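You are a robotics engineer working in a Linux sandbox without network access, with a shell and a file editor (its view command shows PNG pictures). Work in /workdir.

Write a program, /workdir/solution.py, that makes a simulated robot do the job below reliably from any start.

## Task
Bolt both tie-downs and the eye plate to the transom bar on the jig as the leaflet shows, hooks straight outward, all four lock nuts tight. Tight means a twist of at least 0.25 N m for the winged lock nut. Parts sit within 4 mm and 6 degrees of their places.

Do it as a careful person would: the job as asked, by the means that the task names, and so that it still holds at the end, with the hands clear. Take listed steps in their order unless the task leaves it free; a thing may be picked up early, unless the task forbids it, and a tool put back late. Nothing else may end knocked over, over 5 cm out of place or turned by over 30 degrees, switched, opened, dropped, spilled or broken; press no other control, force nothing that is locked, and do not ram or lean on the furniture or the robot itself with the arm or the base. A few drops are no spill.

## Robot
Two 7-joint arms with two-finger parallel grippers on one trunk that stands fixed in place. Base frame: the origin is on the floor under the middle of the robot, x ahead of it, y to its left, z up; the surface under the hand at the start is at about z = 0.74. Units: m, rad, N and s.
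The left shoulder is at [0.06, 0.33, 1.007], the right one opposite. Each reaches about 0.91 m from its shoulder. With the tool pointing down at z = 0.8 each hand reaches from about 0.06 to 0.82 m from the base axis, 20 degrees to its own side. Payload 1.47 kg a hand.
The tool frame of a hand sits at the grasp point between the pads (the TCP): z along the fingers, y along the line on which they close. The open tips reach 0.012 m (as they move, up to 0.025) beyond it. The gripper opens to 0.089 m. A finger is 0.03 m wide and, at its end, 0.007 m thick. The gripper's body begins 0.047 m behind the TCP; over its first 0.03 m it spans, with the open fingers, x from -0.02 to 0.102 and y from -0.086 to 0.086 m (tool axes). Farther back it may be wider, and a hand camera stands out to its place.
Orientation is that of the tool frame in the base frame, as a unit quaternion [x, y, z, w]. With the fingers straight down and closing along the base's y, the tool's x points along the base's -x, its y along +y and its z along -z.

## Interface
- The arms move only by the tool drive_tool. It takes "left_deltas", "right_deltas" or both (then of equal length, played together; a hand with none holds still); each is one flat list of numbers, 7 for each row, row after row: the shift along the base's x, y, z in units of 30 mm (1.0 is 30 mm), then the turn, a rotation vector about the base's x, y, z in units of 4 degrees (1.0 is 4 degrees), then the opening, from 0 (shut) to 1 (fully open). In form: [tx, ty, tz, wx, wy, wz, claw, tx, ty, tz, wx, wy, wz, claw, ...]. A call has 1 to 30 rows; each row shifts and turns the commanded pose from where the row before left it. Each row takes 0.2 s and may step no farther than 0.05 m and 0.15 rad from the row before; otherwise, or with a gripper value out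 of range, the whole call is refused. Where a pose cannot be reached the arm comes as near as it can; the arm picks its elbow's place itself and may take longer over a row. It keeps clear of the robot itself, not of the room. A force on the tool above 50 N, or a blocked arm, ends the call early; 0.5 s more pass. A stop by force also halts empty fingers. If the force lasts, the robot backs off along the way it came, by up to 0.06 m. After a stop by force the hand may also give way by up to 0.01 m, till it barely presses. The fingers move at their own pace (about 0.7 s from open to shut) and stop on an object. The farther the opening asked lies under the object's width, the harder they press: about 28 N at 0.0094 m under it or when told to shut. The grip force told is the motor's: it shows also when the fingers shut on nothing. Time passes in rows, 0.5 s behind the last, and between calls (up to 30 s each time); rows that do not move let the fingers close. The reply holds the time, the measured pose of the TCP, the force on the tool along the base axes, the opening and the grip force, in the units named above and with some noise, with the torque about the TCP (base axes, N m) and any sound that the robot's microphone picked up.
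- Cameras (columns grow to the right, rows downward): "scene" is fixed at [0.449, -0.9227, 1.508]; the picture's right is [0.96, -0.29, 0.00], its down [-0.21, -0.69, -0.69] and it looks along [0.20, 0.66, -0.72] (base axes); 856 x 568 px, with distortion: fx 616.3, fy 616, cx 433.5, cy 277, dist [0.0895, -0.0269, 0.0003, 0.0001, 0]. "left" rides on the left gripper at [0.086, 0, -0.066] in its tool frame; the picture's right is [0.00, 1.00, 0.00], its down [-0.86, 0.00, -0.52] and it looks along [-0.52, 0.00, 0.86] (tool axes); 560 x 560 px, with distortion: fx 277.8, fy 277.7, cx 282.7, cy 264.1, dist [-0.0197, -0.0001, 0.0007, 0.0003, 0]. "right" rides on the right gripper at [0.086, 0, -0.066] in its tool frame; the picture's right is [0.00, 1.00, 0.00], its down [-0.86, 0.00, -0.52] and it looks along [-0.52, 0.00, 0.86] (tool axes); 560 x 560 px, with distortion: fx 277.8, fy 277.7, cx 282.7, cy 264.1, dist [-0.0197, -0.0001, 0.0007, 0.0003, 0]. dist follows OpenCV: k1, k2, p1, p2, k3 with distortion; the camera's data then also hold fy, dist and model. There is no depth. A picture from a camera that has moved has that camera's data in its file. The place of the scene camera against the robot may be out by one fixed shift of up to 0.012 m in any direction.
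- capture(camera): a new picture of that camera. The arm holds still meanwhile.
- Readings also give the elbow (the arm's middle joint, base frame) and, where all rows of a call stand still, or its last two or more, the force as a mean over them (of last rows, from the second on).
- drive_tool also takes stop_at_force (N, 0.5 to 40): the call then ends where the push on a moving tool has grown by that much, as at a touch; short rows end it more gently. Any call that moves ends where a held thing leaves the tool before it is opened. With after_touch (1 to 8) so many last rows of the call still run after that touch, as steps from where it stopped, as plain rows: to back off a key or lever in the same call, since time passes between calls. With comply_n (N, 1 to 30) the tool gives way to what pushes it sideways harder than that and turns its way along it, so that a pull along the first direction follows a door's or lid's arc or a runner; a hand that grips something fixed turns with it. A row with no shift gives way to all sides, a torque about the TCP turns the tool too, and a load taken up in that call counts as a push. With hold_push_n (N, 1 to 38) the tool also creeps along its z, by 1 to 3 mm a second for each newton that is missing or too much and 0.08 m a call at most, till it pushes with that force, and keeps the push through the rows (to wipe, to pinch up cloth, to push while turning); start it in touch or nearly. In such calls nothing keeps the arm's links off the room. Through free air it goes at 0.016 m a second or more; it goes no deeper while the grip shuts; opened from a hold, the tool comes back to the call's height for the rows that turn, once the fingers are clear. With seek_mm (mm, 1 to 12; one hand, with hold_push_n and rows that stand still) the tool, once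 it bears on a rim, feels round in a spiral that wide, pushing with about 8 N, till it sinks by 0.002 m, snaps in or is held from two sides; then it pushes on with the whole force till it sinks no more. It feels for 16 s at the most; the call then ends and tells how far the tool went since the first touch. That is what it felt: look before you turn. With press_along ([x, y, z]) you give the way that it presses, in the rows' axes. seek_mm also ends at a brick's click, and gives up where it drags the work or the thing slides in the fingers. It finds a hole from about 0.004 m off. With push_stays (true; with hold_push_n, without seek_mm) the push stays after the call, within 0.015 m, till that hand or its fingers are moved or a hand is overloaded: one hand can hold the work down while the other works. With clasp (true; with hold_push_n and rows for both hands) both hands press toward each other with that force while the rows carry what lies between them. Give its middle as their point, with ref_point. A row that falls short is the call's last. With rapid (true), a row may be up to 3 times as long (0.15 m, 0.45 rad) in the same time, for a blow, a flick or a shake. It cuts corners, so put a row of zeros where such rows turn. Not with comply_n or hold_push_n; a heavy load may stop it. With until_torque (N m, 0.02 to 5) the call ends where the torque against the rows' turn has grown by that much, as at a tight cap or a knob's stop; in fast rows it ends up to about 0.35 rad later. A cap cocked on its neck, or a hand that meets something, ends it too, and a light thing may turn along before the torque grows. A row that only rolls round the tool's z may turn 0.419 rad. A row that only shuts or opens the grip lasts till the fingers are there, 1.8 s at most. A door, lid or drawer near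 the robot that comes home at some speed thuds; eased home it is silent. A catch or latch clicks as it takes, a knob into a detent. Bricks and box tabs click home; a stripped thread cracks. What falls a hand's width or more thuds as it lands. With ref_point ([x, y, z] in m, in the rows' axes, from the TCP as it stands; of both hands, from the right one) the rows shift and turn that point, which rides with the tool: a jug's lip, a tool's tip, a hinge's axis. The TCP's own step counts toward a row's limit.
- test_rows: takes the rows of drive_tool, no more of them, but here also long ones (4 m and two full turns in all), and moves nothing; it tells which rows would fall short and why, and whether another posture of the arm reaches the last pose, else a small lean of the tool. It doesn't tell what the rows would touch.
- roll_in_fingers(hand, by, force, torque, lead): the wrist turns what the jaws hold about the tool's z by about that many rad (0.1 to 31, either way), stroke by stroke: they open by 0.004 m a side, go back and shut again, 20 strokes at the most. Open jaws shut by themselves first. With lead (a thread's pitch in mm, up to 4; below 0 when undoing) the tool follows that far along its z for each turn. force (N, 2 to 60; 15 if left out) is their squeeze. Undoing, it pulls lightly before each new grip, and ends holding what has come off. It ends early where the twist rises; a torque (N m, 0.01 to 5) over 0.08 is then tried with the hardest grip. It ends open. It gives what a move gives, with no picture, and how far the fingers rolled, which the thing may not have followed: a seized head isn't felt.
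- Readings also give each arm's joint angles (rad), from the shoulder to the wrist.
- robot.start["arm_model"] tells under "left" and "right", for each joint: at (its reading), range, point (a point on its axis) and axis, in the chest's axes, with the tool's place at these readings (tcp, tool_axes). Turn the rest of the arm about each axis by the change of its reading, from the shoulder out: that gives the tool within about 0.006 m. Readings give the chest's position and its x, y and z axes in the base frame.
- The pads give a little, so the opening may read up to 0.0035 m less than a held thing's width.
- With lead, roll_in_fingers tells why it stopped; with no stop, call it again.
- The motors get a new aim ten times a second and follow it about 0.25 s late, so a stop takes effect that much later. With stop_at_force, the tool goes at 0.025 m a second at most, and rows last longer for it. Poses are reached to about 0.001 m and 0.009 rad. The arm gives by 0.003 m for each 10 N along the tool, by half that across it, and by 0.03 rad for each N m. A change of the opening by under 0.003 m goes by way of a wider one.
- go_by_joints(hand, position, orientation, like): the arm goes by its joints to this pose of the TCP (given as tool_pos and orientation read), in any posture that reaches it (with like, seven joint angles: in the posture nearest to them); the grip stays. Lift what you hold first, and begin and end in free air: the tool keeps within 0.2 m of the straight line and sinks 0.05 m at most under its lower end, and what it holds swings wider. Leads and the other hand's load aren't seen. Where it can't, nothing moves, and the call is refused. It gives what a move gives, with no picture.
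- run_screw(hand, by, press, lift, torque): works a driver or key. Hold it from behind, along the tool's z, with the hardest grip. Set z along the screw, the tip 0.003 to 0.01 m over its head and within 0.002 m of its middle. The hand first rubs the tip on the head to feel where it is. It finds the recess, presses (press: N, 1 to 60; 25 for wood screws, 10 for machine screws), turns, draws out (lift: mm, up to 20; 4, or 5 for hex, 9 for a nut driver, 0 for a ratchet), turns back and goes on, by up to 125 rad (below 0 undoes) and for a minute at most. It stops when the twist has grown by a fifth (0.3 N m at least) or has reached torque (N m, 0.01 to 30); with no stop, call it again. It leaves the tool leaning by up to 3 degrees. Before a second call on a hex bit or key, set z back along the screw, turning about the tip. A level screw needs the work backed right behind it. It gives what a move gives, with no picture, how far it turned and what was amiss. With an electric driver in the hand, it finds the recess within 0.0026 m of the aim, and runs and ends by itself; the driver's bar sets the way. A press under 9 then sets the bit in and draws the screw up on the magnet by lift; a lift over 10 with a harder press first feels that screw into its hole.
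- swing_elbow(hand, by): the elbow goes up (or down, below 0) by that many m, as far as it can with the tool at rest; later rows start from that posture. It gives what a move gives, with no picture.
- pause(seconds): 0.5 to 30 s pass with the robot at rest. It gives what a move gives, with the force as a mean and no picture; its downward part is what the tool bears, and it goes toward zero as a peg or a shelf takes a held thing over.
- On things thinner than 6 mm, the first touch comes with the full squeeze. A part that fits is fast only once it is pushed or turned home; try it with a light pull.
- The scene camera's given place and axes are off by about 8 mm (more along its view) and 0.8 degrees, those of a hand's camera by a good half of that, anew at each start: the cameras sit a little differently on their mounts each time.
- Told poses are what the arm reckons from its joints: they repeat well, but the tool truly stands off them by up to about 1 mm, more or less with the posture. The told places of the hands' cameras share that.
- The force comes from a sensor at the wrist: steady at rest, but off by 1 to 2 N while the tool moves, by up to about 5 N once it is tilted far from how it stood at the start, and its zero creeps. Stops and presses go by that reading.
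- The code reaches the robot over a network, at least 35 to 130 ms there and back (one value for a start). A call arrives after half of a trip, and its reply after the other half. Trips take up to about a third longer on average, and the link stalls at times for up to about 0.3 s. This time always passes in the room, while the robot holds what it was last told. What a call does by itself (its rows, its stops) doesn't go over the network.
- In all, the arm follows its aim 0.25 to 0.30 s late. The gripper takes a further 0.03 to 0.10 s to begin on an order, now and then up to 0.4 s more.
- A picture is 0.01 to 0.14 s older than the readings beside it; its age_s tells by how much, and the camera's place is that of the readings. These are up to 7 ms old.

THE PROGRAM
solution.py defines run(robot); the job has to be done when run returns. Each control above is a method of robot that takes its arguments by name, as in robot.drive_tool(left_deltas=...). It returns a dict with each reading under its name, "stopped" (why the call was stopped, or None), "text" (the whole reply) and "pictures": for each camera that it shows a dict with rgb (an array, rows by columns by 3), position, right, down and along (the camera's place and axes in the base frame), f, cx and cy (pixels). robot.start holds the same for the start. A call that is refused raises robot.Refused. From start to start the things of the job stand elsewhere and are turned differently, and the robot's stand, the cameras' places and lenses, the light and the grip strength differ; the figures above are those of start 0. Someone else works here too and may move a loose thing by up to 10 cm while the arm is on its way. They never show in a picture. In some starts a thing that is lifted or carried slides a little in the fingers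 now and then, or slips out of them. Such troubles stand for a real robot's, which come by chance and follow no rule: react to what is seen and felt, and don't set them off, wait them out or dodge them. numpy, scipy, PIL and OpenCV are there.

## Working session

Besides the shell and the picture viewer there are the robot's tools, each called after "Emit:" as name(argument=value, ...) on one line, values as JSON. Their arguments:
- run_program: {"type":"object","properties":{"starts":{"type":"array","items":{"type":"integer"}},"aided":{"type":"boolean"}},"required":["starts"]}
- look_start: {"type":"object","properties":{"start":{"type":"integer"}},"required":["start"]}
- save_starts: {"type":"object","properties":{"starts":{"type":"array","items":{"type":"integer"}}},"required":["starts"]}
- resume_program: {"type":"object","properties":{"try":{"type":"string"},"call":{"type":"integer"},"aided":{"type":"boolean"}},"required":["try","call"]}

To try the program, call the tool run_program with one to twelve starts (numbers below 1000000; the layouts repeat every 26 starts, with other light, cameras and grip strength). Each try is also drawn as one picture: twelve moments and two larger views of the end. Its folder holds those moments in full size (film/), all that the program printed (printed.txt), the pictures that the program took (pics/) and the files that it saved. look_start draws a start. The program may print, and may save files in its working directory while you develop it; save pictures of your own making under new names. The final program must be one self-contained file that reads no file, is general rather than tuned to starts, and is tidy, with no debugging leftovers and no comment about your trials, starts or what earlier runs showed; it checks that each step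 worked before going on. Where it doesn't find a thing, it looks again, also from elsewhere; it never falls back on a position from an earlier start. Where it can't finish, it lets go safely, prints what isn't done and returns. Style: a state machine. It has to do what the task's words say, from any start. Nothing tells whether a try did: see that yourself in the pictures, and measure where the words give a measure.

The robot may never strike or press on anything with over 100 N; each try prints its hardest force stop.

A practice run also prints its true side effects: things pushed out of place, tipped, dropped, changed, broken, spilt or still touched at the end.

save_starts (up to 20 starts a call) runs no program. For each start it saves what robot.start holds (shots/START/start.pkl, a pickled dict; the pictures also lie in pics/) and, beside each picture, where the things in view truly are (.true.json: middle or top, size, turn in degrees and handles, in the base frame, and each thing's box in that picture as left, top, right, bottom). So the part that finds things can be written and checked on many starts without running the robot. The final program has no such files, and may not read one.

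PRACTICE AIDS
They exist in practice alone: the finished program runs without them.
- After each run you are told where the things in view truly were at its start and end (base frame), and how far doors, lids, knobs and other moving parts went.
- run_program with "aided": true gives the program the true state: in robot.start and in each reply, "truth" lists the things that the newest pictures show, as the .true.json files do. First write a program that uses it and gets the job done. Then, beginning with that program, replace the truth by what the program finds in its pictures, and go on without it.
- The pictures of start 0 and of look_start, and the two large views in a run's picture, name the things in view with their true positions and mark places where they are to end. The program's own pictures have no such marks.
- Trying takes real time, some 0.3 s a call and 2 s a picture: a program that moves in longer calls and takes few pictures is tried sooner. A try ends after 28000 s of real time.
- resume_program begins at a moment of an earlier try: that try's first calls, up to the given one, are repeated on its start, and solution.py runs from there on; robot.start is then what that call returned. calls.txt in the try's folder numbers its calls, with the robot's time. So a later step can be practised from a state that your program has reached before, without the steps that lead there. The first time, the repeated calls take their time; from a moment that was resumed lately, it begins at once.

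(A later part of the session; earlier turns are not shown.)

```bash
cd /workdir; cat src/g_bench.py src/h_plan.py src/i_moves.py
```

```text
# ---------------------------------------------------------------- what is on the bench

BENCH_MIDDLE, BENCH_REACH = np.array([0.73, -0.05, TABLE]), np.array([0.25, 0.68])
EXPECTED = {JIG: 1, BAR: 1, WIDE_RACK: 1, GOLD_RACK: 1, EYE: 1, TIE: 2, BOLT_RACK: 1, NUT: 4,
            WIDE: 4, GOLD: 4, BOLT: 4}  # the plainest first: what is found rules out its look-alikes


class Bench:
    """The things that have been found, and the looking for them."""

    def __init__(self):
        self.things = []

    def of(self, kind):
        return [thing for thing in self.things if thing.kind is kind]

    def besides(self, thing):
        return [other for other in self.things if other is not thing]

    def in_rack(self, rack):
        return [thing for thing in self.things if thing.rack is rack and thing.seat is None]

    def apart_from(self, thing):
        """The things that do not move with this one."""
        return [other for other in self.besides(thing) if other not in self.in_rack(thing)]

    @property
    def mounted(self):
        return [self.jig] + [thing for thing in self.things if thing.seat is not None]

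    @property
    def jig(self):
        return self.of(JIG)[0]

    def free_seats(self, kind):
        return [seat for seat in range(len(kind.seats)) if all(thing.seat != seat for thing in self.of(kind))]

    def seat_pose(self, kind, seat):
        return self.jig.pose @ kind.seats[seat]

    def waiting(self, kind):
        """The parts of a kind that are still to be mounted, in the order of the seats."""
        return sorted((thing for thing in self.of(kind) if thing.seat is None),
                      key=lambda thing: self.jig.pose.inverse.carry(thing.pose.place)[0])

    def seat_for(self, thing):
        return self.free_seats(thing.kind)[self.waiting(thing.kind).index(thing)]

    def overhang(self, thing):
        """The room that the large parts other than this one will take once they are mounted."""
        return [Thing(kind, self.seat_pose(kind, self.seat_for(other)))
                for kind in (BAR, TIE) for other in self.waiting(kind) if other is not thing]

    @cached_property
    def spots(self):
        """Places that are sure to be on the bench: those between the things as they first stood."""
        corners = np.vstack([thing.pose.carry(part_hull(thing.kind))[:, :2] for thing in self.things])
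        outline = cv2.convexHull(corners.astype(np.float32))
        ticks = [np.arange(low, high, pitch) for low, high, pitch in zip(corners.min(0), corners.max(0), (0.008, 0.02))]
        return np.array([(x, y, TABLE) for x, y in product(*ticks) if cv2.pointPolygonTest(outline, (x, y), True) > 0.02])

    def missing(self):
        return [kind for kind, count in EXPECTED.items() if len(self.of(kind)) < count]

    def candidates(self, kind, views, middle, reach, others, level=TABLE):
        """The poses near middle at which the views show a thing of this kind on that level, the clearest first."""
        pitch = 2 * MM if kind.shape.span > 0.03 else 1.25 * MM
        for pose, score in sweep(views, kind.shape, middle, reach, level, pitch, count=12):
            dbg("  candidate", kind.name, pz(pose), score)  #D
            if score < kind.shape.least:
                return
            obstacles, spot = Obstacles(others), at_height(pose.carry(kind.blocks[0].mean(0)), level)[None]
            borne = level == TABLE or obstacles.clearance(spot) < MM
            free = obstacles.clearance(spot + 5 * MM * UP) > 4 * MM
            shown = any(view.sees(spot) & ~obstacles.hide(spot + 3 * MM * UP, view.place) for view in views)
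            if borne and free and shown and kind.shape.looks_right(views, pose):
                yield fit(views, kind.shape.edges, pose, ON_LEVEL)[0]

    def take_stock(self, views):
        """Adds the things that the views show and that are still missing. A rack's parts come with the rack."""
        racked = [kind for rack_kind, kind, _, _ in STOCK if not self.of(rack_kind)]
        for kind in [kind for kind in self.missing() if kind not in racked]:
            for pose in self.candidates(kind, views, BENCH_MIDDLE, BENCH_REACH, self.things):
                self.add(Thing(kind, pose))
                if len(self.of(kind)) == EXPECTED[kind]:
                    break

    def levels(self, thing, middle, reach):
        """The heights at which a thing may lie near middle: the bench's, and for a small one those of broad things."""
        broad = [other for other in self.besides(thing) if thing.kind.shape.span < 0.03 < other.kind.shape.span
                 and apart(other.pose.place, middle) < reach + other.kind.shape.span]
        return [TABLE] + sorted({round(other.pose.place[2] + other.kind.blocks[0][1, 2], 3) for other in broad})

    def find_again(self, thing, views, middle, reach):
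        """Looks for a thing in its rack, then near middle. A rack takes its parts along."""
        if thing.rack:
            self.find_again(thing.rack, views, thing.rack.pose.place, 0.12)
            pose, support = fit(views, thing.kind.shape.top, thing.rack.pose @ thing.nook, on_level(2 * MM))
            dbg("  nook", pz(pose), support)  #D
            if support > 0.5:
                thing.pose = pose
                return True
        pose = next((pose for level in self.levels(thing, middle, reach)
                     for pose in self.candidates(thing.kind, views, middle, reach, self.apart_from(thing), level)), None)
        if pose is None:
            return False
        if thing.kind.shape.period:
            pose = Pose(pose.place, thing.pose.yaw + wrap(pose.yaw - thing.pose.yaw, thing.kind.shape.period))
        dbg("found", thing.kind.name, pz(thing.pose), pz(pose))  #D
        for part in self.in_rack(thing):
            part.pose = pose @ part.nook
        thing.pose, thing.rack = pose, None
        return True

    def review(self, views):
        """Follows the things that somebody may have moved."""
        for thing in self.things:
            if thing.loose or self.in_rack(thing):
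                self.find_again(thing, views, thing.pose.place, 0.12)

    def pinpoint(self, view, edges, pose, freedom, landmarks=()):
        """Sights edges in the frame of pose: first together with those of the landmarks near them, then alone.

        Returns the pose, and the share of the edges that the view confirms.
        """
        obstacles = Obstacles(self.things)

        def shown(some):
            return some[~obstacles.hide(pose.carry(some[:, :3]), view.place)]

        own = shown(edges)
        around = np.vstack([own] + [shown(carried(pose.inverse @ thing.pose, thing.kind.shape.edges))
                                    for thing in landmarks])
        around = around[cdist(around[:, :2], edges[:, :2]).min(1) < 0.03]
        coarse, support = sight(view, around, pose, freedom)
        if len(around) == len(own):
            return coarse, support
        fine, own_support = fit([view], own, coarse, on_level(MM), (2, 1.5))
        dbg("  pinpoint", (coarse.place - pose.place) / MM, (fine.place - coarse.place) / MM, len(own), len(around))  #D
        trusted = own_support > 0.6 and apart(fine.place, coarse.place) < 1.5 * MM
        return fine if trusted else coarse, max(support, own_support)

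    def add(self, thing):
        """Notes a thing and, for a rack, the four parts that stand in it."""
        self.things.append(thing)
        if thing.kind is JIG and np.sin(thing.pose.yaw) < 0:
            thing.pose = thing.pose @ Pose((0, 0, 0), np.pi)
        for rack_kind, kind, pitch, z in STOCK:
            if thing.kind is rack_kind:
                nooks = [Pose(np.array([x, 0, z]) * MM) for x in row_of_four(pitch)]
                self.things += [Thing(kind, thing.pose @ nook, thing, nook) for nook in nooks]
# ---------------------------------------------------------------- planning one carry


@dataclass
class Plan:
    """Which arm takes the thing how, and where it is to stand afterwards: on a seat, or else on the bench."""
    cost: float = np.inf
    thing: Thing = None
    arm: Arm = None
    grasp: Grasp = None
    goal: Pose = None
    seat: int = None


def cheapest(options, extra, patience=600):
    """The least of cost + extra(item) over (cost, item) pairs, with its item; extra is asked sparingly."""
    best = (np.inf, None)
    for cost, item in sorted(options, key=lambda option: option[0])[:patience]:
        if cost >= best[0] - 0.1:
            break
        best = min(best, (cost + extra(item), item), key=lambda option: option[0])
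    return best


def slide_path(start, end, count):
    """Poses on the way between two that stand on the bench."""
    angle = wrap(end.yaw - start.yaw)
    return [Pose(start.place + share * (end.place - start.place), start.yaw + share * angle)
            for share in np.arange(1, count + 1) / count]


def twisted(kind, goal):
    """The poses that a part takes on its seat while it is held."""
    return [goal @ Pose((0, 0, 0), -angle) for angle in {0.0, kind.twist}]


class Planner:
    """Finds the next carry."""

    def __init__(self, arms, bench):
        self.arms, self.bench = arms, bench

    def seatings(self, thing, arm, grasp):
        """The ways to bring a part in this grasp onto its seat, as (cost, goal)."""
        kind, seat = thing.kind, self.bench.seat_pose(thing.kind, self.bench.seat_for(thing))
        facing = arm.outward(seat.place) + kind.twist / 2 - lean_and_heading(grasp.tool.axes)[1] - seat.yaw
        angles = sorted(2 * np.pi * np.arange(kind.turns) / kind.turns, key=lambda angle: abs(wrap(angle - facing)))
        return [(grasp.effort + grasp.mounting + max(strain(arm, pose @ grasp.lifted.tool, kind.entry + 6 * MM)
                                    for pose in twisted(kind, goal)), goal)
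                for goal in (seat @ Pose((0, 0, 0), angle) for angle in angles[:5])]

    def straight(self, thing, others):
        """The easiest way to carry the thing straight to its seat."""
        obstacles, options = Obstacles(others), []
        for arm, grasp in product(self.arms, thing.grasps):
            if grasp.mounting < np.inf and (cost := strain(arm, thing.pose @ grasp.tool, 0.025)) < np.inf:
                options += [(cost + more, (arm, grasp, goal)) for more, goal in self.seatings(thing, arm, grasp)]
        taking = cache(lambda arm, grasp: obstacles.taking(arm, grasp, thing.pose))
        cost, option = cheapest(options, lambda option: taking(*option[:2]) + max(
            obstacles.leaving(*option[:2], pose) for pose in twisted(thing.kind, option[2])))
        return Plan(cost, thing, *option, self.bench.seat_for(thing)) if option else Plan()

    def by_stages(self, thing, others, reserved=(), holding=None):
        """The easiest way to bring the thing to a spot, off what is reserved, from which it can be mounted.

        holding is the plan by which it has been taken up already.
        """
        now, later = Obstacles(others), Obstacles(others + list(reserved))
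        if holding:
            firsts = [(0.0, holding.arm, holding.grasp)]
        else:
            firsts = [(cost + now.taking(arm, grasp, thing.pose), arm, grasp)
                      for arm, grasp in product(self.arms, thing.grasps)
                      if (cost := grasp.effort + strain(arm, thing.pose @ grasp.tool, 0.025)) < np.inf]
        seconds = [(cheapest(self.seatings(thing, arm, grasp), partial(now.leaving, arm, grasp))[0], arm, grasp)
                   for arm, grasp in product(self.arms, thing.kind.grasps) if grasp.mounting < np.inf and not grasp.drop]
        firsts, seconds = ([leg for leg in sorted(legs, key=lambda leg: leg[0])[:60] if leg[0] < np.inf]
                           for legs in (firsts, seconds))
        if not (firsts and seconds):
            return Plan()
        hull = part_hull(thing.kind)
        middle, foot = at_height(hull.mean(0), 0), hull[hull[:, 2] == 0]
        foot = foot[::1 + len(foot) // 80]
        options = []
        for yaw in np.r_[thing.pose.yaw, self.bench.jig.pose.yaw + np.r_[-180:180:15, -5, 5, -175, 175] * DEG]:
            rests, angle = Pose(self.bench.spots - yawed(yaw) @ middle, yaw), abs(wrap(yaw - thing.pose.yaw))
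            ways = np.hypot(*(rests.place - thing.pose.place).T[:2])
            dragging = 40 * angle + 10 * ways if angle < 20 * DEG else np.inf
            downs = np.array([cost + strain(arm, rests @ grasp.lifted.tool, 0.025) + (dragging if grasp.drags else 0)
                              for cost, arm, grasp in firsts])
            ups = np.array([cost + strain(arm, rests @ grasp.tool, 0.025) for cost, arm, grasp in seconds])
            costs = downs.min(0) + ups.min(0) + 0.3 * angle + 4 * ways
            able = np.flatnonzero(costs < np.inf)
            points = rests.place[able, None] + foot @ rests.axes.T
            rooms = later.gaps(points.reshape(-1, 3), 0.03).reshape(len(able), len(foot)).min(1)
            options += [(costs[k] + 100 * (0.03 - room), (Pose(rests.place[k], rests.axes), downs[:, k], ups[:, k]))
                        for k, room in zip(able, rooms) if room > 8 * MM]

        def first_leg(rest, downs):
            open_way = all(now.clearance(pose.carry(foot)) > 5 * MM for pose in slide_path(thing.pose, rest, 6))
            return cheapest(zip(downs - downs.min(), firsts),
                            lambda leg: now.leaving(*leg[1:], rest) if open_way or not leg[2].drags else np.inf)

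        def surcharge(option):
            rest, downs, ups = option
            cost = first_leg(rest, downs)[0]
            return cost if cost == np.inf else cost + cheapest(zip(ups - ups.min(), seconds),
                                                               lambda leg: later.taking(*leg[1:], rest))[0]

        cost, option = cheapest(options, surcharge)
        return Plan(cost, thing, *first_leg(*option[:2])[1][1:], option[0]) if option else Plan()

    def easiest(self, thing, others):
        """Straight to the seat, unless a change of grip on the way is clearly easier."""
        plan = self.straight(thing, others)
        if plan.cost > 6:
            staged = self.by_stages(thing, others)
            if staged.cost + 2 + 3 * thing.shifts < plan.cost:
                return staged
        return plan

    def next_step(self, kind):
        """The next carry toward mounting the parts of a kind, the easiest of them first."""
        waiting = sorted(self.bench.waiting(kind), key=lambda thing: self.straight(thing, self.bench.besides(thing)).cost)
        return next((plan for plan in map(self.next_carry, waiting) if plan.thing), Plan())

    def next_carry(self, thing):
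        """The next carry toward mounting the thing: its own, or that of a part which has to make way first."""
        others = self.bench.besides(thing)
        plan = self.easiest(thing, others)
        seated = Thing(thing.kind, self.bench.seat_pose(thing.kind, self.bench.seat_for(thing)))
        for other in [other for other in others if other.loose and other.shifts < 3]:
            rest, hull = [one for one in others if one is not other], other.pose.carry(part_hull(other.kind))
            eased = plan
            if plan.cost > 8 and Obstacles([thing]).clearance(hull, 0.1) < 0.1:
                eased = self.easiest(thing, rest)
            gap = Obstacles([seated]).clearance(hull, 0.25)
            shut_in = thing.kind in (BAR, TIE) and (
                gap < 6 * MM or gap < 0.25 and (cost := self.easiest(other, rest + [seated]).cost) > 10
                and (cost > 20 or cost > self.easiest(other, rest).cost + 2))
            if shut_in or eased.cost < plan.cost - 4:
                way = slide_path(thing.pose, eased.goal, 4) if eased.goal and eased.seat is None else []
                aside = self.by_stages(other, rest + [thing], [Thing(thing.kind, pose) for pose in way]
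                                       + self.bench.overhang(other))
                if aside.thing:
                    return aside
        return plan
# ---------------------------------------------------------------- moves with an eye on the bench

CRUISE = TABLE + 0.08
SLIDE = 12 * MM


def camera_over(point, heading, height, tilt=CAMERA_DOWN):
    """The tool's pose that aims the camera at the point from that far away."""
    axes = attitude(heading, tilt)
    return Pose(point - axes @ (CAMERA_AXIS * height + CAMERA_PLACE), axes)


def travel(arm, goal, obstacles, load=np.zeros((0, 3))):
    """Goes over everything in between to the goal, or to as low above it as there is room.

    load holds a carried part's points in the tool's frame; room is left for it to slide down in the fingers.
    """
    load = np.vstack([load, load - SLIDE * arm.aim.axes[2]])

    def hull(pose):
        return np.vstack([arm.hull(pose), pose.carry(load)])

    while obstacles.clearance(hull(arm.within_reach(goal))) < 4 * MM:
        goal = goal + 5 * MM * UP
    ends = [arm.aim, arm.within_reach(goal)]
    lows = [hull(pose)[:, 2].min() for pose in ends]
    floor = CRUISE if apart(arm.aim.place, goal.place) > 0.06 else min(lows)
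    for height in floor + np.arange(0, 0.16, 0.015):
        up, over = (arm.within_reach(pose + max(0.0, height - low) * UP, 2 * MM) for pose, low in zip(ends, lows))
        if all(obstacles.clearance(hull(pose)) > 9 * MM for pose in arm.line(up, over, 0.015)):
            break
    poses = [arm.aim]
    for station in (up, over, ends[1]):
        if np.linalg.norm(station.place - poses[-1].place) > MM or station is over:
            poses += arm.line(poses[-1], station, 0.02 if station is not over else 0.04) + [station]
    if stopped := arm.follow(poses[1:] + [ends[1]] * 2):
        raise Trouble(f"the {arm.side} arm was stopped on its way: {stopped}")
    miss = arm.aim.inverse @ arm.pose
    if np.linalg.norm(miss.place) > 2.5 * MM or np.linalg.norm(rotvec(miss.axes)) > 0.7 * DEG:
        dbg("resync", miss.place / MM, rotvec(miss.axes) / DEG)  #D
        arm.aim = arm.pose
        arm.move(ends[1], rest=3)
    if np.linalg.norm(arm.pose.place - ends[1].place) > 6 * MM:
        raise Trouble(f"the {arm.side} arm did not get to where it was sent")


def lower(arm, goal, force, step, point=None):
    """Comes down to the goal in stages, each of which makes up for what the joints' friction left over before.

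    Given a point in the tool's frame, it goes on until that point stands right. Returns whether it touched.
    """
    gap, correction = arm.aim.place[2] - goal.place[2], Pose((0, 0, 0))
    for left in np.array([5, 2.5, 0] + ([] if point is None else [-0.2, -0.4, -0.6])) * MM:
        target = goal + min(left, gap) * UP
        if arm.move(target @ correction, step=step, rest=1, stop_at_force=force):
            return True
        if point is not None:  #D
            dbg("  stage", left / MM, (arm.pose.carry(point) - target.carry(point)) / MM, rotvec(arm.pose.axes @ target.axes.T) / DEG)  #D
        if left <= 0 and (point is None or apart(arm.pose.carry(point), target.carry(point)) < 0.5 * MM):
            break
        if np.linalg.norm((correction @ arm.pose.inverse @ target).place) < 3.5 * MM:
            correction = correction @ arm.pose.inverse @ target
    return False


class Fork:
    """The half-open fingers as a loose wrench on a nut's wings. It leans outward as far as the arm's length asks.

    The headings of the fingers and of the wings count from the outward direction; the nut goes on as they fall.
    """
    GAP, WIDE_GAP, WING, LEAD = 11 * MM, 18 * MM, 4.3 * MM, 1.5875 * MM
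    FIRST, LAST = 150 * DEG, -100 * DEG

    def __init__(self, arm, nut):
        self.arm, self.foot = arm, nut.place
        self.outward = arm.outward(nut.place)
        self.heading, self.wings = arm.spin(arm.aim), nut.yaw - self.outward
        self.turns, self.zero, self.engaged = 0.0, 0.0, False
        for self.lean in np.arange(0, 26, 2) * DEG:
            if arm.spare(self.pose(0.0, False)) > 8 * MM:
                break

    @property
    def twist(self):
        return self.arm.twist - self.zero

    def pose(self, heading, engaged):
        """The tool's pose, with the finger tips between the hub and the wings' tops, or else above the wings."""
        axes = turn(-self.lean * unit(self.outward + np.pi / 2)) @ attitude(self.outward + heading)
        middle = self.foot + (18 * MM - self.turns * self.LEAD) * UP
        tips = -4 * MM + 8 * MM * self.lean if engaged else 8 * MM + 22 * MM * self.lean
        return Pose(middle - axes[:, 2] * (tips + tip_reach(self.GAP)), axes)

    def arc(self, end, step=0.41):
        headings = np.linspace(self.heading, end, 2 + int(abs(end - self.heading) / step))
        self.heading = end
        return [self.pose(heading, self.engaged) for heading in headings]

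    def way_out(self):
        """The poses that take the fingers off the wings and above them."""
        poses = self.arc(self.wings) if self.engaged else [self.arm.aim]
        self.arm.opening, self.engaged = self.WIDE_GAP, False
        return poses[1:] + self.arm.line(poses[-1], self.pose(self.heading, False), 0.02)

    def engage(self):
        """Goes back over the wings and down on them. Returns whether they have come between the fingers."""
        poses = self.way_out()
        self.wings = self.FIRST - (self.FIRST - self.wings) % np.pi
        poses += self.arc(self.wings)
        if stopped := self.arm.follow(poses + poses[-1:]):
            raise Trouble(f"the fingers were stopped above the nut: {stopped}")
        goal = self.pose(self.heading, True)
        self.arm.move(goal, step=4 * MM, stop_at_force=4)
        self.zero, self.engaged = self.arm.twist, self.arm.pose.place[2] < goal.place[2] + 3.5 * MM
        return self.engaged

    def turn_to(self, end, step, rest=0, **options):
        """Turns the nut along, and notes where its wings then stand. Returns why it stopped early, or None."""
        arm, poses = self.arm, self.arc(end, step)
        arm.opening = self.GAP
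        stopped = arm.follow(poses + poses[-1:] * rest, **options)
        self.heading = arm.spin(arm.aim)
        wings = min(self.wings, arm.spin(arm.pose) + (arm.width - self.WING) / 0.03)
        self.turns, self.wings = self.turns + (self.wings - wings) / (2 * np.pi), wings
        return stopped
```

```bash
cd /workdir; cat src/j_job.py
```

```text
# ---------------------------------------------------------------- the job


class State(Enum):
    SURVEY = auto()
    SEARCH = auto()
    CHOOSE = auto()
    REVIEW = auto()
    APPROACH = auto()
    LOCATE = auto()
    DRAG = auto()
    PICK = auto()
    SET_DOWN = auto()
    ALIGN = auto()
    INSERT = auto()
    CHECK_BOLT = auto()
    STRAIGHTEN = auto()
    CHECK = auto()
    THREAD = auto()
    RUN_DOWN = auto()
    TIGHTEN = auto()
    RECOVER = auto()
    FINISH = auto()
    DONE = auto()


OVERVIEW_YS = {"left": (0.42, 0.17), "right": (-0.55, -0.31, -0.07)}
VANTAGES = ((0.61, 0.41), (0.76, 0.29), (0.66, 0.34), (0.56, 0.29))  # the camera's x, and its height over the bench
NUDGES = [np.zeros(3)] + [2.2 * MM * unit(angle * DEG) for angle in (0, 180, 60, 240, 300, 120)]
FAINT, FAIR, SURE = 0.3, 0.45, 0.6  # shares of a thing's edges that a picture confirms
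SNUG, TIGHT = 0.15, 0.42  # N m
FEWEST_TURNS, MOST_TURNS = 4.7, 9.0
PATIENCE = 20  # setbacks after which no new carry is begun


class Job:
    """The state machine: each state is a method that returns the next state."""

    def __init__(self, link):
        self.link = link
        self.arms = [Arm(link, "left"), Arm(link, "right")]
        self.bench = Bench()
        self.planner = Planner(self.arms, self.bench)
        self.state = State.SURVEY
        self.plan = Plan()
        self.held = None
        self.fork = None
        self.reviewed = False
        self.clear_at = 0.0
        self.misses = 0
        self.searches = 0
        self.setbacks = 0
        self.faults = []

    def run(self):
        while self.state is not State.DONE:
            checkpoint(self, self.state.name)  #D
            try:
                self.state = getattr(self, self.state.name.lower())()
            except Trouble as trouble:
                self.state = self.setback(trouble, State.RECOVER)
        undone = [f"{count} x {kind.name} not mounted" for kind in LEAFLET_ORDER
                  if (count := len(self.bench.free_seats(kind)))] + self.faults
        print("not done: " + ", ".join(undone) if undone else "done: all parts are mounted and all four nuts are tight")

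    def setback(self, reason, remedy):
        """Tells what went wrong. Returns the state that deals with it, unless too much has gone wrong."""
        print(f"{self.state.name.lower()}: {reason}")
        dbg("SETBACK", self.state.name, reason)  #D
        self.setbacks += 1
        if self.state is State.FINISH:
            return State.DONE
        return remedy if self.setbacks <= PATIENCE + 4 else State.FINISH

    @property
    def arm(self):
        return self.plan.arm

    @property
    def thing(self):
        return self.plan.thing

    @property
    def kind(self):
        return self.plan.thing.kind

    def park(self, arm):
        """Takes an empty arm home, and there back into its plain posture."""
        travel(arm, arm.home, Obstacles(self.bench.things))
        arm.go_by_joints(arm.home)

    def go(self, arm, goal):
        """Takes the arm and what it holds to the goal, with the other arm out of the way."""
        for other in self.arms:
            if other is not arm and apart(other.aim.place, other.home.place) > 0.01:
                self.park(other)
        if self.held:
            travel(arm, goal, Obstacles(self.bench.besides(self.thing)), self.held.carry(part_hull(self.kind)))
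            self.check_hold()
        else:
            travel(arm, goal, Obstacles(self.bench.things))

    def check_hold(self):
        self.thing.pose = self.arm.pose @ self.held
        if not self.arm.holds:
            raise Trouble(f"the {self.kind.name} is not in the fingers")

    # ------------------------------------------------------------ finding

    def look(self, arm, pose):
        self.go(arm, pose)
        return arm.picture()

    def overview(self, arm, x, height):
        """Pictures of the arm's side of the bench."""
        views = [self.look(arm, camera_over(np.array([x, y, TABLE]), 0.0, height)) for y in OVERVIEW_YS[arm.side]]
        self.park(arm)
        return views

    def survey(self):
        """Finds how the cameras sit on their mounts, and where the things are."""
        views = []
        for arm in self.arms:
            arm.go_by_joints(arm.home)
        for arm in self.arms:
            high = self.overview(arm, *VANTAGES[0])
            middle = np.array([0.66, 0.27 * arm.sign, TABLE])
            low = [self.look(arm, camera_over(middle, heading * DEG, 0.25, tilt * DEG))
                   for heading, tilt in ((0, 35), (80, 0), (0, 0), (-80, 0))]
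            arm.mount, agreeing = solve_mount(high + low, middle)
            dbg("mount", arm.mount[:3] / MM, arm.mount[3:] / DEG, agreeing)  #D
            views += high
        self.bench.take_stock(views)
        return State.SEARCH

    def search(self):
        """Looks over the bench for what is missing, each time from other places."""
        for _ in VANTAGES:
            if not self.bench.missing():
                break
            dbg("missing", [kind.name for kind in self.bench.missing()], show=True)  #D
            self.searches += 1
            vantage = VANTAGES[self.searches % len(VANTAGES)]
            self.bench.take_stock([view for arm in self.arms for view in self.overview(arm, *vantage)])
        if missing := self.bench.missing():
            return self.setback("not found: " + ", ".join(kind.name for kind in missing), State.FINISH)
        return State.CHOOSE

    def review(self):
        self.bench.review([view for arm in self.arms for view in self.overview(arm, *VANTAGES[0])])
        self.reviewed = True
        return State.CHOOSE

    def choose(self):
        """Plans the next carry; one that needs room on the bench waits for a fresh look at it."""
        kind = next((kind for kind in LEAFLET_ORDER if self.bench.waiting(kind)), None)
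        if kind is None or self.setbacks > PATIENCE:
            return State.FINISH
        self.plan = self.planner.next_step(kind)
        if not self.reviewed and (kind is BAR or self.plan.seat is None):
            return State.REVIEW
        if self.plan.thing is None:
            hope = any(thing.shunned for thing in self.bench.things)
            for thing in self.bench.things:
                thing.shunned = ()
            return self.setback(f"no way is left to mount the {kind.name}", State.CHOOSE if hope else State.FINISH)
        self.reviewed = self.reviewed and self.plan.seat is None
        dbg("-----", self.kind.name, self.plan.seat, self.arm.side, pz(self.plan.grasp.tool), self.plan.cost, pz(self.plan.goal))  #D
        return State.APPROACH

    def hover_pose(self):
        """The tool's pose above the grasp, with the finger tips clear of the thing."""
        tool = self.thing.pose @ self.plan.grasp.tool
        return tool + max(0.035, self.thing.top + 0.014 - self.arm.hull(tool)[:, 2].min()) * UP

    def approach(self):
        """Goes over the thing and makes sure that it is still there."""
        arm, thing, shape = self.arm, self.thing, self.kind.shape
        if arm.askew:
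            dbg("askew", arm.reading("joint angles"))  #D
            self.park(arm)
        arm.grip(self.plan.grasp.width + self.plan.grasp.room)
        hover = self.hover_pose()
        ahead = unit(lean_and_heading(hover.axes)[1])
        behind = (hover.place - thing.pose.carry(shape.edges[:, :3].mean(0))) @ ahead
        view = self.look(arm, hover - behind * ahead * (behind > 0.03))
        angle = 0.0 if thing.rack else min(shape.period / 2, max(4 * DEG, 5 * MM / shape.span))
        pose, support = self.bench.pinpoint(view, shape.edges, thing.pose, on_level(6 * MM, angle),
                                            [thing.rack] if thing.rack else [])
        dbg("hover", pz(thing.pose), pz(pose), support, err(self.kind, pose))  #D
        if support < (FAINT if thing.shunned else FAIR):
            return self.setback(f"the {self.kind.name} is not where it was seen", State.LOCATE)
        thing.pose = pose
        return State.DRAG if self.plan.grasp.drags else State.PICK

    def look_around(self):
        """Looks from two sides for the thing near its last place. Returns whether it lies there."""
        arm, thing = self.arm, self.thing
        middle = at_height(thing.pose.carry(part_hull(self.kind).mean(0)), TABLE)
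        outward = arm.outward(middle)
        views = [self.look(arm, camera_over(middle + 0.05 * unit(outward + side * DEG), outward, 0.28))
                 for side in (-125, 125)]
        return self.bench.find_again(thing, views, thing.pose.place, 0.14)

    def locate(self):
        """Finds the thing anew. If it has not moved, it will be taken in another way."""
        thing, before = self.thing, self.thing.pose
        if not self.look_around():
            self.bench.things.remove(thing)
            self.plan = Plan()
            return State.SEARCH
        dbg("located", self.kind.name, pz(before), pz(thing.pose), err(self.kind, thing.pose), show=True)  #D
        moved = apart(thing.pose.place, before.place) > 4 * MM or abs(wrap(thing.pose.yaw - before.yaw)) > 3 * DEG
        thing.shunned = () if moved else (*thing.shunned, self.plan.grasp)
        return State.CHOOSE

    # ------------------------------------------------------------ taking and leaving

    def drag(self):
        """Hooks the finger tips into two of the bar's holes and slides it along the bench."""
        arm, thing, grasp = self.arm, self.thing, self.plan.grasp
        tool = thing.pose @ grasp.tool
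        if lower(arm, tool + 3 * MM * UP, 5, 4 * MM):
            raise Trouble("the fingers met something above the bar")
        arm.move(arm.aim - 0.011 * UP, step=MM, stop_at_force=5)
        sunk = arm.pose.place - tool.place
        dbg("hooked", sunk / MM, arm.reading("ft_force"))  #D
        if sunk[2] > -2.5 * MM:
            raise Trouble("the finger tips did not find the bar's holes")
        path = [pose @ grasp.tool + sunk - 4.5 * MM * UP for pose in slide_path(thing.pose, self.plan.goal, 4)]
        arm.move(*path, step=0.004, stop_at_force=28)
        thing.lay(arm.pose @ grasp.tool.inverse)
        dbg("dragged", pz(thing.pose), pz(self.plan.goal), arm.reading("ft_force"))  #D
        arm.move(arm.aim + 0.03 * UP, step=0.01)
        return State.CHOOSE

    def pick(self):
        arm, thing, grasp = self.arm, self.thing, self.plan.grasp
        tool, hover = thing.pose @ grasp.tool, self.hover_pose()
        if apart(arm.aim.place, hover.place) > 0.01:
            self.go(arm, hover)
        if not lower(arm, tool, 5, 4 * MM) and grasp.sink:
            arm.move(arm.aim - grasp.sink * UP, step=0.5 * MM, stop_at_force=3)
        dbg("down", (arm.pose.place - tool.place) / MM)  #D
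        if arm.pose.place[2] > tool.place[2] + 2.5 * MM:
            raise Trouble(f"the fingers met something on their way down to the {self.kind.name}")
        arm.grip(grasp.width - self.kind.squeeze)
        dbg("grip", arm.width / MM, grasp.width / MM, arm.reading("ft_force"), arm.reading("grip_force"))  #D
        if not (arm.holds and grasp.lifted.width - 3.5 * MM < arm.width < grasp.width + 3 * MM):
            raise Trouble(f"the fingers did not close on the {self.kind.name}")
        self.held = grasp.held(thing.pose.inverse @ arm.pose)
        self.misses, self.clear_at = 0, self.kind.entry + 2 * MM
        arm.move(arm.aim + 0.025 * UP, step=0.005)
        dbg("lifted", arm.width / MM, err(self.kind, arm.pose @ self.held, arm))  #D
        self.check_hold()
        return State.SET_DOWN if self.plan.seat is None else State.ALIGN

    def release(self):
        """Lets go and rises until the fingers are clear of the part and of the bolts."""
        arm = self.arm
        self.thing.pose, self.thing.rack, self.held = arm.pose @ self.held, None, None
        arm.grip(arm.width + 7 * MM)
        top = max(self.thing.top, TABLE + BOLT_TOP * MM if self.plan.seat is not None else 0)
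        arm.move(arm.aim + max(0.025, top + 0.014 - arm.hull(arm.aim)[:, 2].min()) * UP, step=0.012)

    def set_down(self):
        arm, rest = self.arm, self.plan.goal @ self.held.inverse
        self.go(arm, rest + 0.022 * UP)
        arm.move(rest - 6 * MM * UP, step=2 * MM, stop_at_force=3 + self.kind.weight)
        dbg("set down", pz(arm.pose @ self.held), arm.reading("ft_force"))  #D
        self.release()
        self.thing.lay(self.thing.pose)
        return State.CHOOSE

    # ------------------------------------------------------------ mounting

    def beside(self, tool):
        """The pose next to this one from which the camera looks past the fingers at the seat."""
        if self.kind in (BAR, TIE):
            sideways = at_height(tool.axes[:, 1], 0)
            sideways *= np.sign(sideways @ (self.arm.shoulder - tool.place))
            return tool + sideways * (0.06 if self.kind is BAR else 0.042)
        return tool - 0.035 * unit(lean_and_heading(tool.axes)[1])

    def align(self):
        """Sights the seat from beside it with the part in hand, so that the arm's own errors drop out."""
        plan, kind, jig = self.plan, self.kind, self.bench.jig
        view = self.look(self.arm, self.beside(plan.goal @ self.held.inverse + (kind.entry + 0.02) * UP))
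        seen, support = self.bench.pinpoint(view, seat_marks(kind, plan.seat), jig.pose, on_level(4.5 * MM),
                                            self.bench.mounted)
        dbg("seat", (seen.place - jig.pose.place) / MM, support)  #D
        plan.goal.place = seen.carry(kind.seats[plan.seat].place)
        return State.INSERT

    def insert(self):
        """Lowers the part on its seat by feel, and tries a little to the side where it does not go on."""
        arm, plan, kind = self.arm, self.plan, self.kind
        seated = plan.goal @ self.held.inverse
        seated += yawed(lean_and_heading(seated.axes)[1]) @ NUDGES[self.misses]
        drop = max(plan.grasp.lifted.drop, kind.slides)
        arm.move(seated + (self.clear_at + (6 * MM if self.misses else SLIDE + 4 * MM)) * UP, step=0.012)
        touched = lower(arm, seated + self.clear_at * UP, 3, 2 * MM, self.held.place)
        dbg("above", touched, ((arm.pose @ self.held).place - plan.goal.place) / MM, err(kind, arm.pose @ self.held, arm))  #D
        height = arm.pose.place[2] - seated.place[2] if touched else np.inf
        passed = kind.entry - 4 * MM
        while height == np.inf or drop + 2.5 * MM < height < passed:
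            before, way = height, arm.pose.place[2] - seated.place[2] - drop + 2 * MM
            step = 1.5 * MM if height < np.inf else MM + way / 60
            arm.move(arm.aim - way * UP, step=step, stop_at_force=3 + kind.weight / 2)
            height = arm.pose.place[2] - seated.place[2]
            dbg("touch", ((arm.pose @ self.held).place - plan.goal.place) / MM, drop / MM, arm.reading("ft_force"))  #D
            if height > before - MM or kind is NUT:
                break
        self.check_hold()
        if kind is NUT:
            return State.THREAD
        if height > passed and kind is not BOLT:
            return self.missed(height)
        self.release()
        return self.first_check()

    def missed(self, height):
        self.misses, self.clear_at = self.misses + 1, max(self.clear_at, height + 2 * MM)
        dbg("MISS", self.kind.name, height / MM, show=True)  #D
        self.arm.move(self.arm.aim + 8 * MM * UP, step=4 * MM)
        if self.misses == len(NUDGES):
            raise Trouble(f"the {self.kind.name} does not go on")
        return State.INSERT

    def first_check(self):
        """What a part that was let go at its seat asks for first: a bolt leans easily until the bar holds it."""
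        self.thing.pose, self.misses = self.plan.goal, 0
        return State.CHECK_BOLT if self.kind in (BOLT, WIDE) else State.CHECK

    def confirm(self, shape, pose):
        """How well the camera confirms that a shape stands at the pose; it looks from elsewhere too if need be."""
        arm, large, best = self.arm, shape.span > 0.03, 0.0
        middle = pose.carry(shape.top[:, :3].mean(0))
        tools = [camera_over(middle, arm.outward(middle) + swing * DEG, 0.175, tilt * DEG)
                 for swing, tilt in ((0, 10), (50, 20), (-50, 0))]
        for tool in [arm.aim, *tools] if large else tools:
            view = self.look(arm, tool)
            seen, support = self.bench.pinpoint(view, shape.top, pose, on_level(3 * MM, 3 * DEG * large))
            dbg("check", self.kind.name, (seen.place - pose.place) / MM, wrap(seen.yaw - pose.yaw) / DEG, support, err(self.kind, self.plan.goal))  #D
            if apart(seen.place, pose.place) < 2.5 * MM:
                best = max(best, support)
            if best > SURE:
                break
        return best

    @property
    def socket(self):
        """Where the head of the bolt belongs that is being worked at."""
        return Pose(at_height(self.plan.goal.place, TABLE + BOLT_FOOT * MM))

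    def check_bolt(self):
        """Looks whether the bolt's tip stands right above its socket."""
        if self.confirm(BOLT.shape, self.socket) <= SURE:
            self.misses += 1
            return self.setback("the bolt does not stand upright", State.STRAIGHTEN if self.misses < 4 else State.FINISH)
        if self.kind is not BOLT:
            return State.CHECK
        self.thing.seat = self.plan.seat
        return State.CHOOSE

    def straighten(self):
        """Rights a leaning bolt by shutting the fingers round its shank, from two sides in turn."""
        arm, socket = self.arm, self.socket
        for swing in (45, -45):
            tool = socket @ pinch_at((0, 0, 50), 9.5, arm.outward(socket.place) / DEG + swing, 20, 10).tool
            arm.grip(64 * MM)
            self.go(arm, tool + 0.04 * UP)
            if not lower(arm, tool, 3, 4 * MM):
                for opening in (40, 26, 17, 11.5, 30):
                    arm.grip(opening * MM)
            arm.move(arm.aim + 0.04 * UP, step=0.01)
        return State.CHECK_BOLT

    def check(self):
        """Looks whether the part sits on its seat. In doubt, it makes sure that the part does not lie beside it."""
        support = self.confirm(self.kind.shape, self.plan.goal)
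        if support <= SURE:  #D
            dbg("UNCONFIRMED", self.kind.name, support, show=True)  #D
        if support < FAINT or support <= SURE and self.look_around():
            return self.setback(f"the {self.kind.name} is not on its seat", State.LOCATE)
        self.thing.seat = self.plan.seat
        return State.CHOOSE

    def thread(self):
        """Turns the nut on under a light push, and tries with a light pull whether the thread has caught."""
        arm = self.arm
        for _ in range(2):
            nut = arm.aim @ self.held - 1.5 * MM * UP
            arm.follow([Pose(nut.place, yawed(-angle) @ nut.axes) @ self.held.inverse
                        for angle in np.linspace(0, NUT.twist / 2, 8)])
            dbg("twist", ((arm.pose @ self.held).place - self.plan.goal.place) / MM, arm.reading("ft_force"), arm.twist)  #D
            arm.move(arm.aim - 5 * MM * UP, step=0.7 * MM, stop_at_force=2.5)
        nut = arm.pose @ self.held
        arm.move(arm.aim + 4.5 * MM * UP, step=0.6 * MM, stop_at_force=3)
        rise = (arm.pose @ self.held).place[2] - nut.place[2]
        dbg("pull", (nut.place - self.plan.goal.place) / MM, rise / MM, arm.reading("ft_force"))  #D
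        if rise > 1.5 * MM:
            return self.missed(nut.place[2] - self.plan.goal.place[2])
        self.release()
        self.fork = Fork(arm, Pose(at_height((nut.place + self.plan.goal.place) / 2, nut.place[2]), nut.yaw))
        self.misses = 0
        return State.RUN_DOWN

    def run_down(self):
        """One stroke of the fingers on the wings."""
        fork = self.fork
        if not fork.engage():
            self.misses += 1
            dbg("FORK MISS", show=True)  #D
            if self.misses > 6:
                raise Trouble("the fingers do not come down on the wings")
            fork.wings += 35 * DEG
            return State.RUN_DOWN
        stopped = fork.turn_to(fork.LAST, 0.41 if fork.turns < FEWEST_TURNS else 0.15, until_torque=SNUG)
        dbg("stroke", fork.turns, bool(stopped), fork.twist, fork.zero, self.arm.width / MM, self.arm.reading("ft_force"), fork.lean / DEG)  #D
        if stopped or fork.twist > SNUG:
            return State.TIGHTEN
        if fork.turns < MOST_TURNS:
            return State.RUN_DOWN
        self.fork = None
        self.arm.follow(fork.way_out())
        return self.setback("the nut does not get tight", State.LOCATE)

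    def tighten(self):
        """Turns on in small steps until the torque, read at rest, is well over what is asked."""
        arm, fork = self.arm, self.fork
        while fork.twist < TIGHT:
            if fork.heading < -150 * DEG:
                return State.RUN_DOWN
            if stopped := fork.turn_to(fork.heading - 0.1, 0.06, rest=2):
                raise Trouble(f"the fingers were stopped on the nut: {stopped}")
            dbg("tighten", fork.turns, fork.heading / DEG, fork.twist, arm.width / MM, arm.reading("ft_force"))  #D
        dbg("TIGHT", fork.turns, fork.twist, show=True)  #D
        arm.follow(fork.way_out())
        self.thing.pose = Pose(self.plan.goal.place, fork.outward + fork.wings)
        self.thing.seat, self.fork = self.plan.seat, None
        if fork.turns < FEWEST_TURNS:
            self.faults.append("a wing nut binds before it is down")
        return State.CHOOSE

    # ------------------------------------------------------------ setbacks and the end

    def recover(self):
        """Gets the hand clear. What it still holds is put down for a new grip; what it has lost is looked for."""
        arm, thing, plan = self.arm, self.thing, self.plan
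        if thing is None or thing.seat is not None:
            return State.SEARCH if self.bench.things else State.SURVEY
        if self.held:
            thing.pose = arm.pose @ self.held
        if not (self.held and arm.holds):
            self.held = None
            arm.grip(arm.width + 7 * MM)
        arm.move(arm.aim + 0.04 * UP, step=0.01)
        dbg("recover", bool(self.held), pz(thing.pose), err(self.kind, thing.pose, arm), show=True)  #D
        if self.fork:
            self.fork.engaged, self.misses = False, 0
            return State.RUN_DOWN
        if not self.held:
            at_seat = plan.seat is not None and apart(thing.pose.place, plan.goal.place) < 8 * MM
            return self.first_check() if at_seat and self.kind is not NUT else State.LOCATE
        plan = self.planner.by_stages(thing, self.bench.besides(thing), self.bench.overhang(thing), plan)
        if plan.thing is None:
            return State.FINISH
        self.plan = plan
        return State.SET_DOWN

    def finish(self):
        """Lowers what is still held until it rests, lets go of it and takes both hands away."""
        if self.held:
            self.arm.move(self.arm.aim - (self.arm.aim.place[2] - TABLE) * UP, step=3 * MM, stop_at_force=4)
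            self.release()
        for arm in self.arms:
            self.park(arm)
        return State.DONE


def run(robot):
    Job(Link(robot)).run()
```

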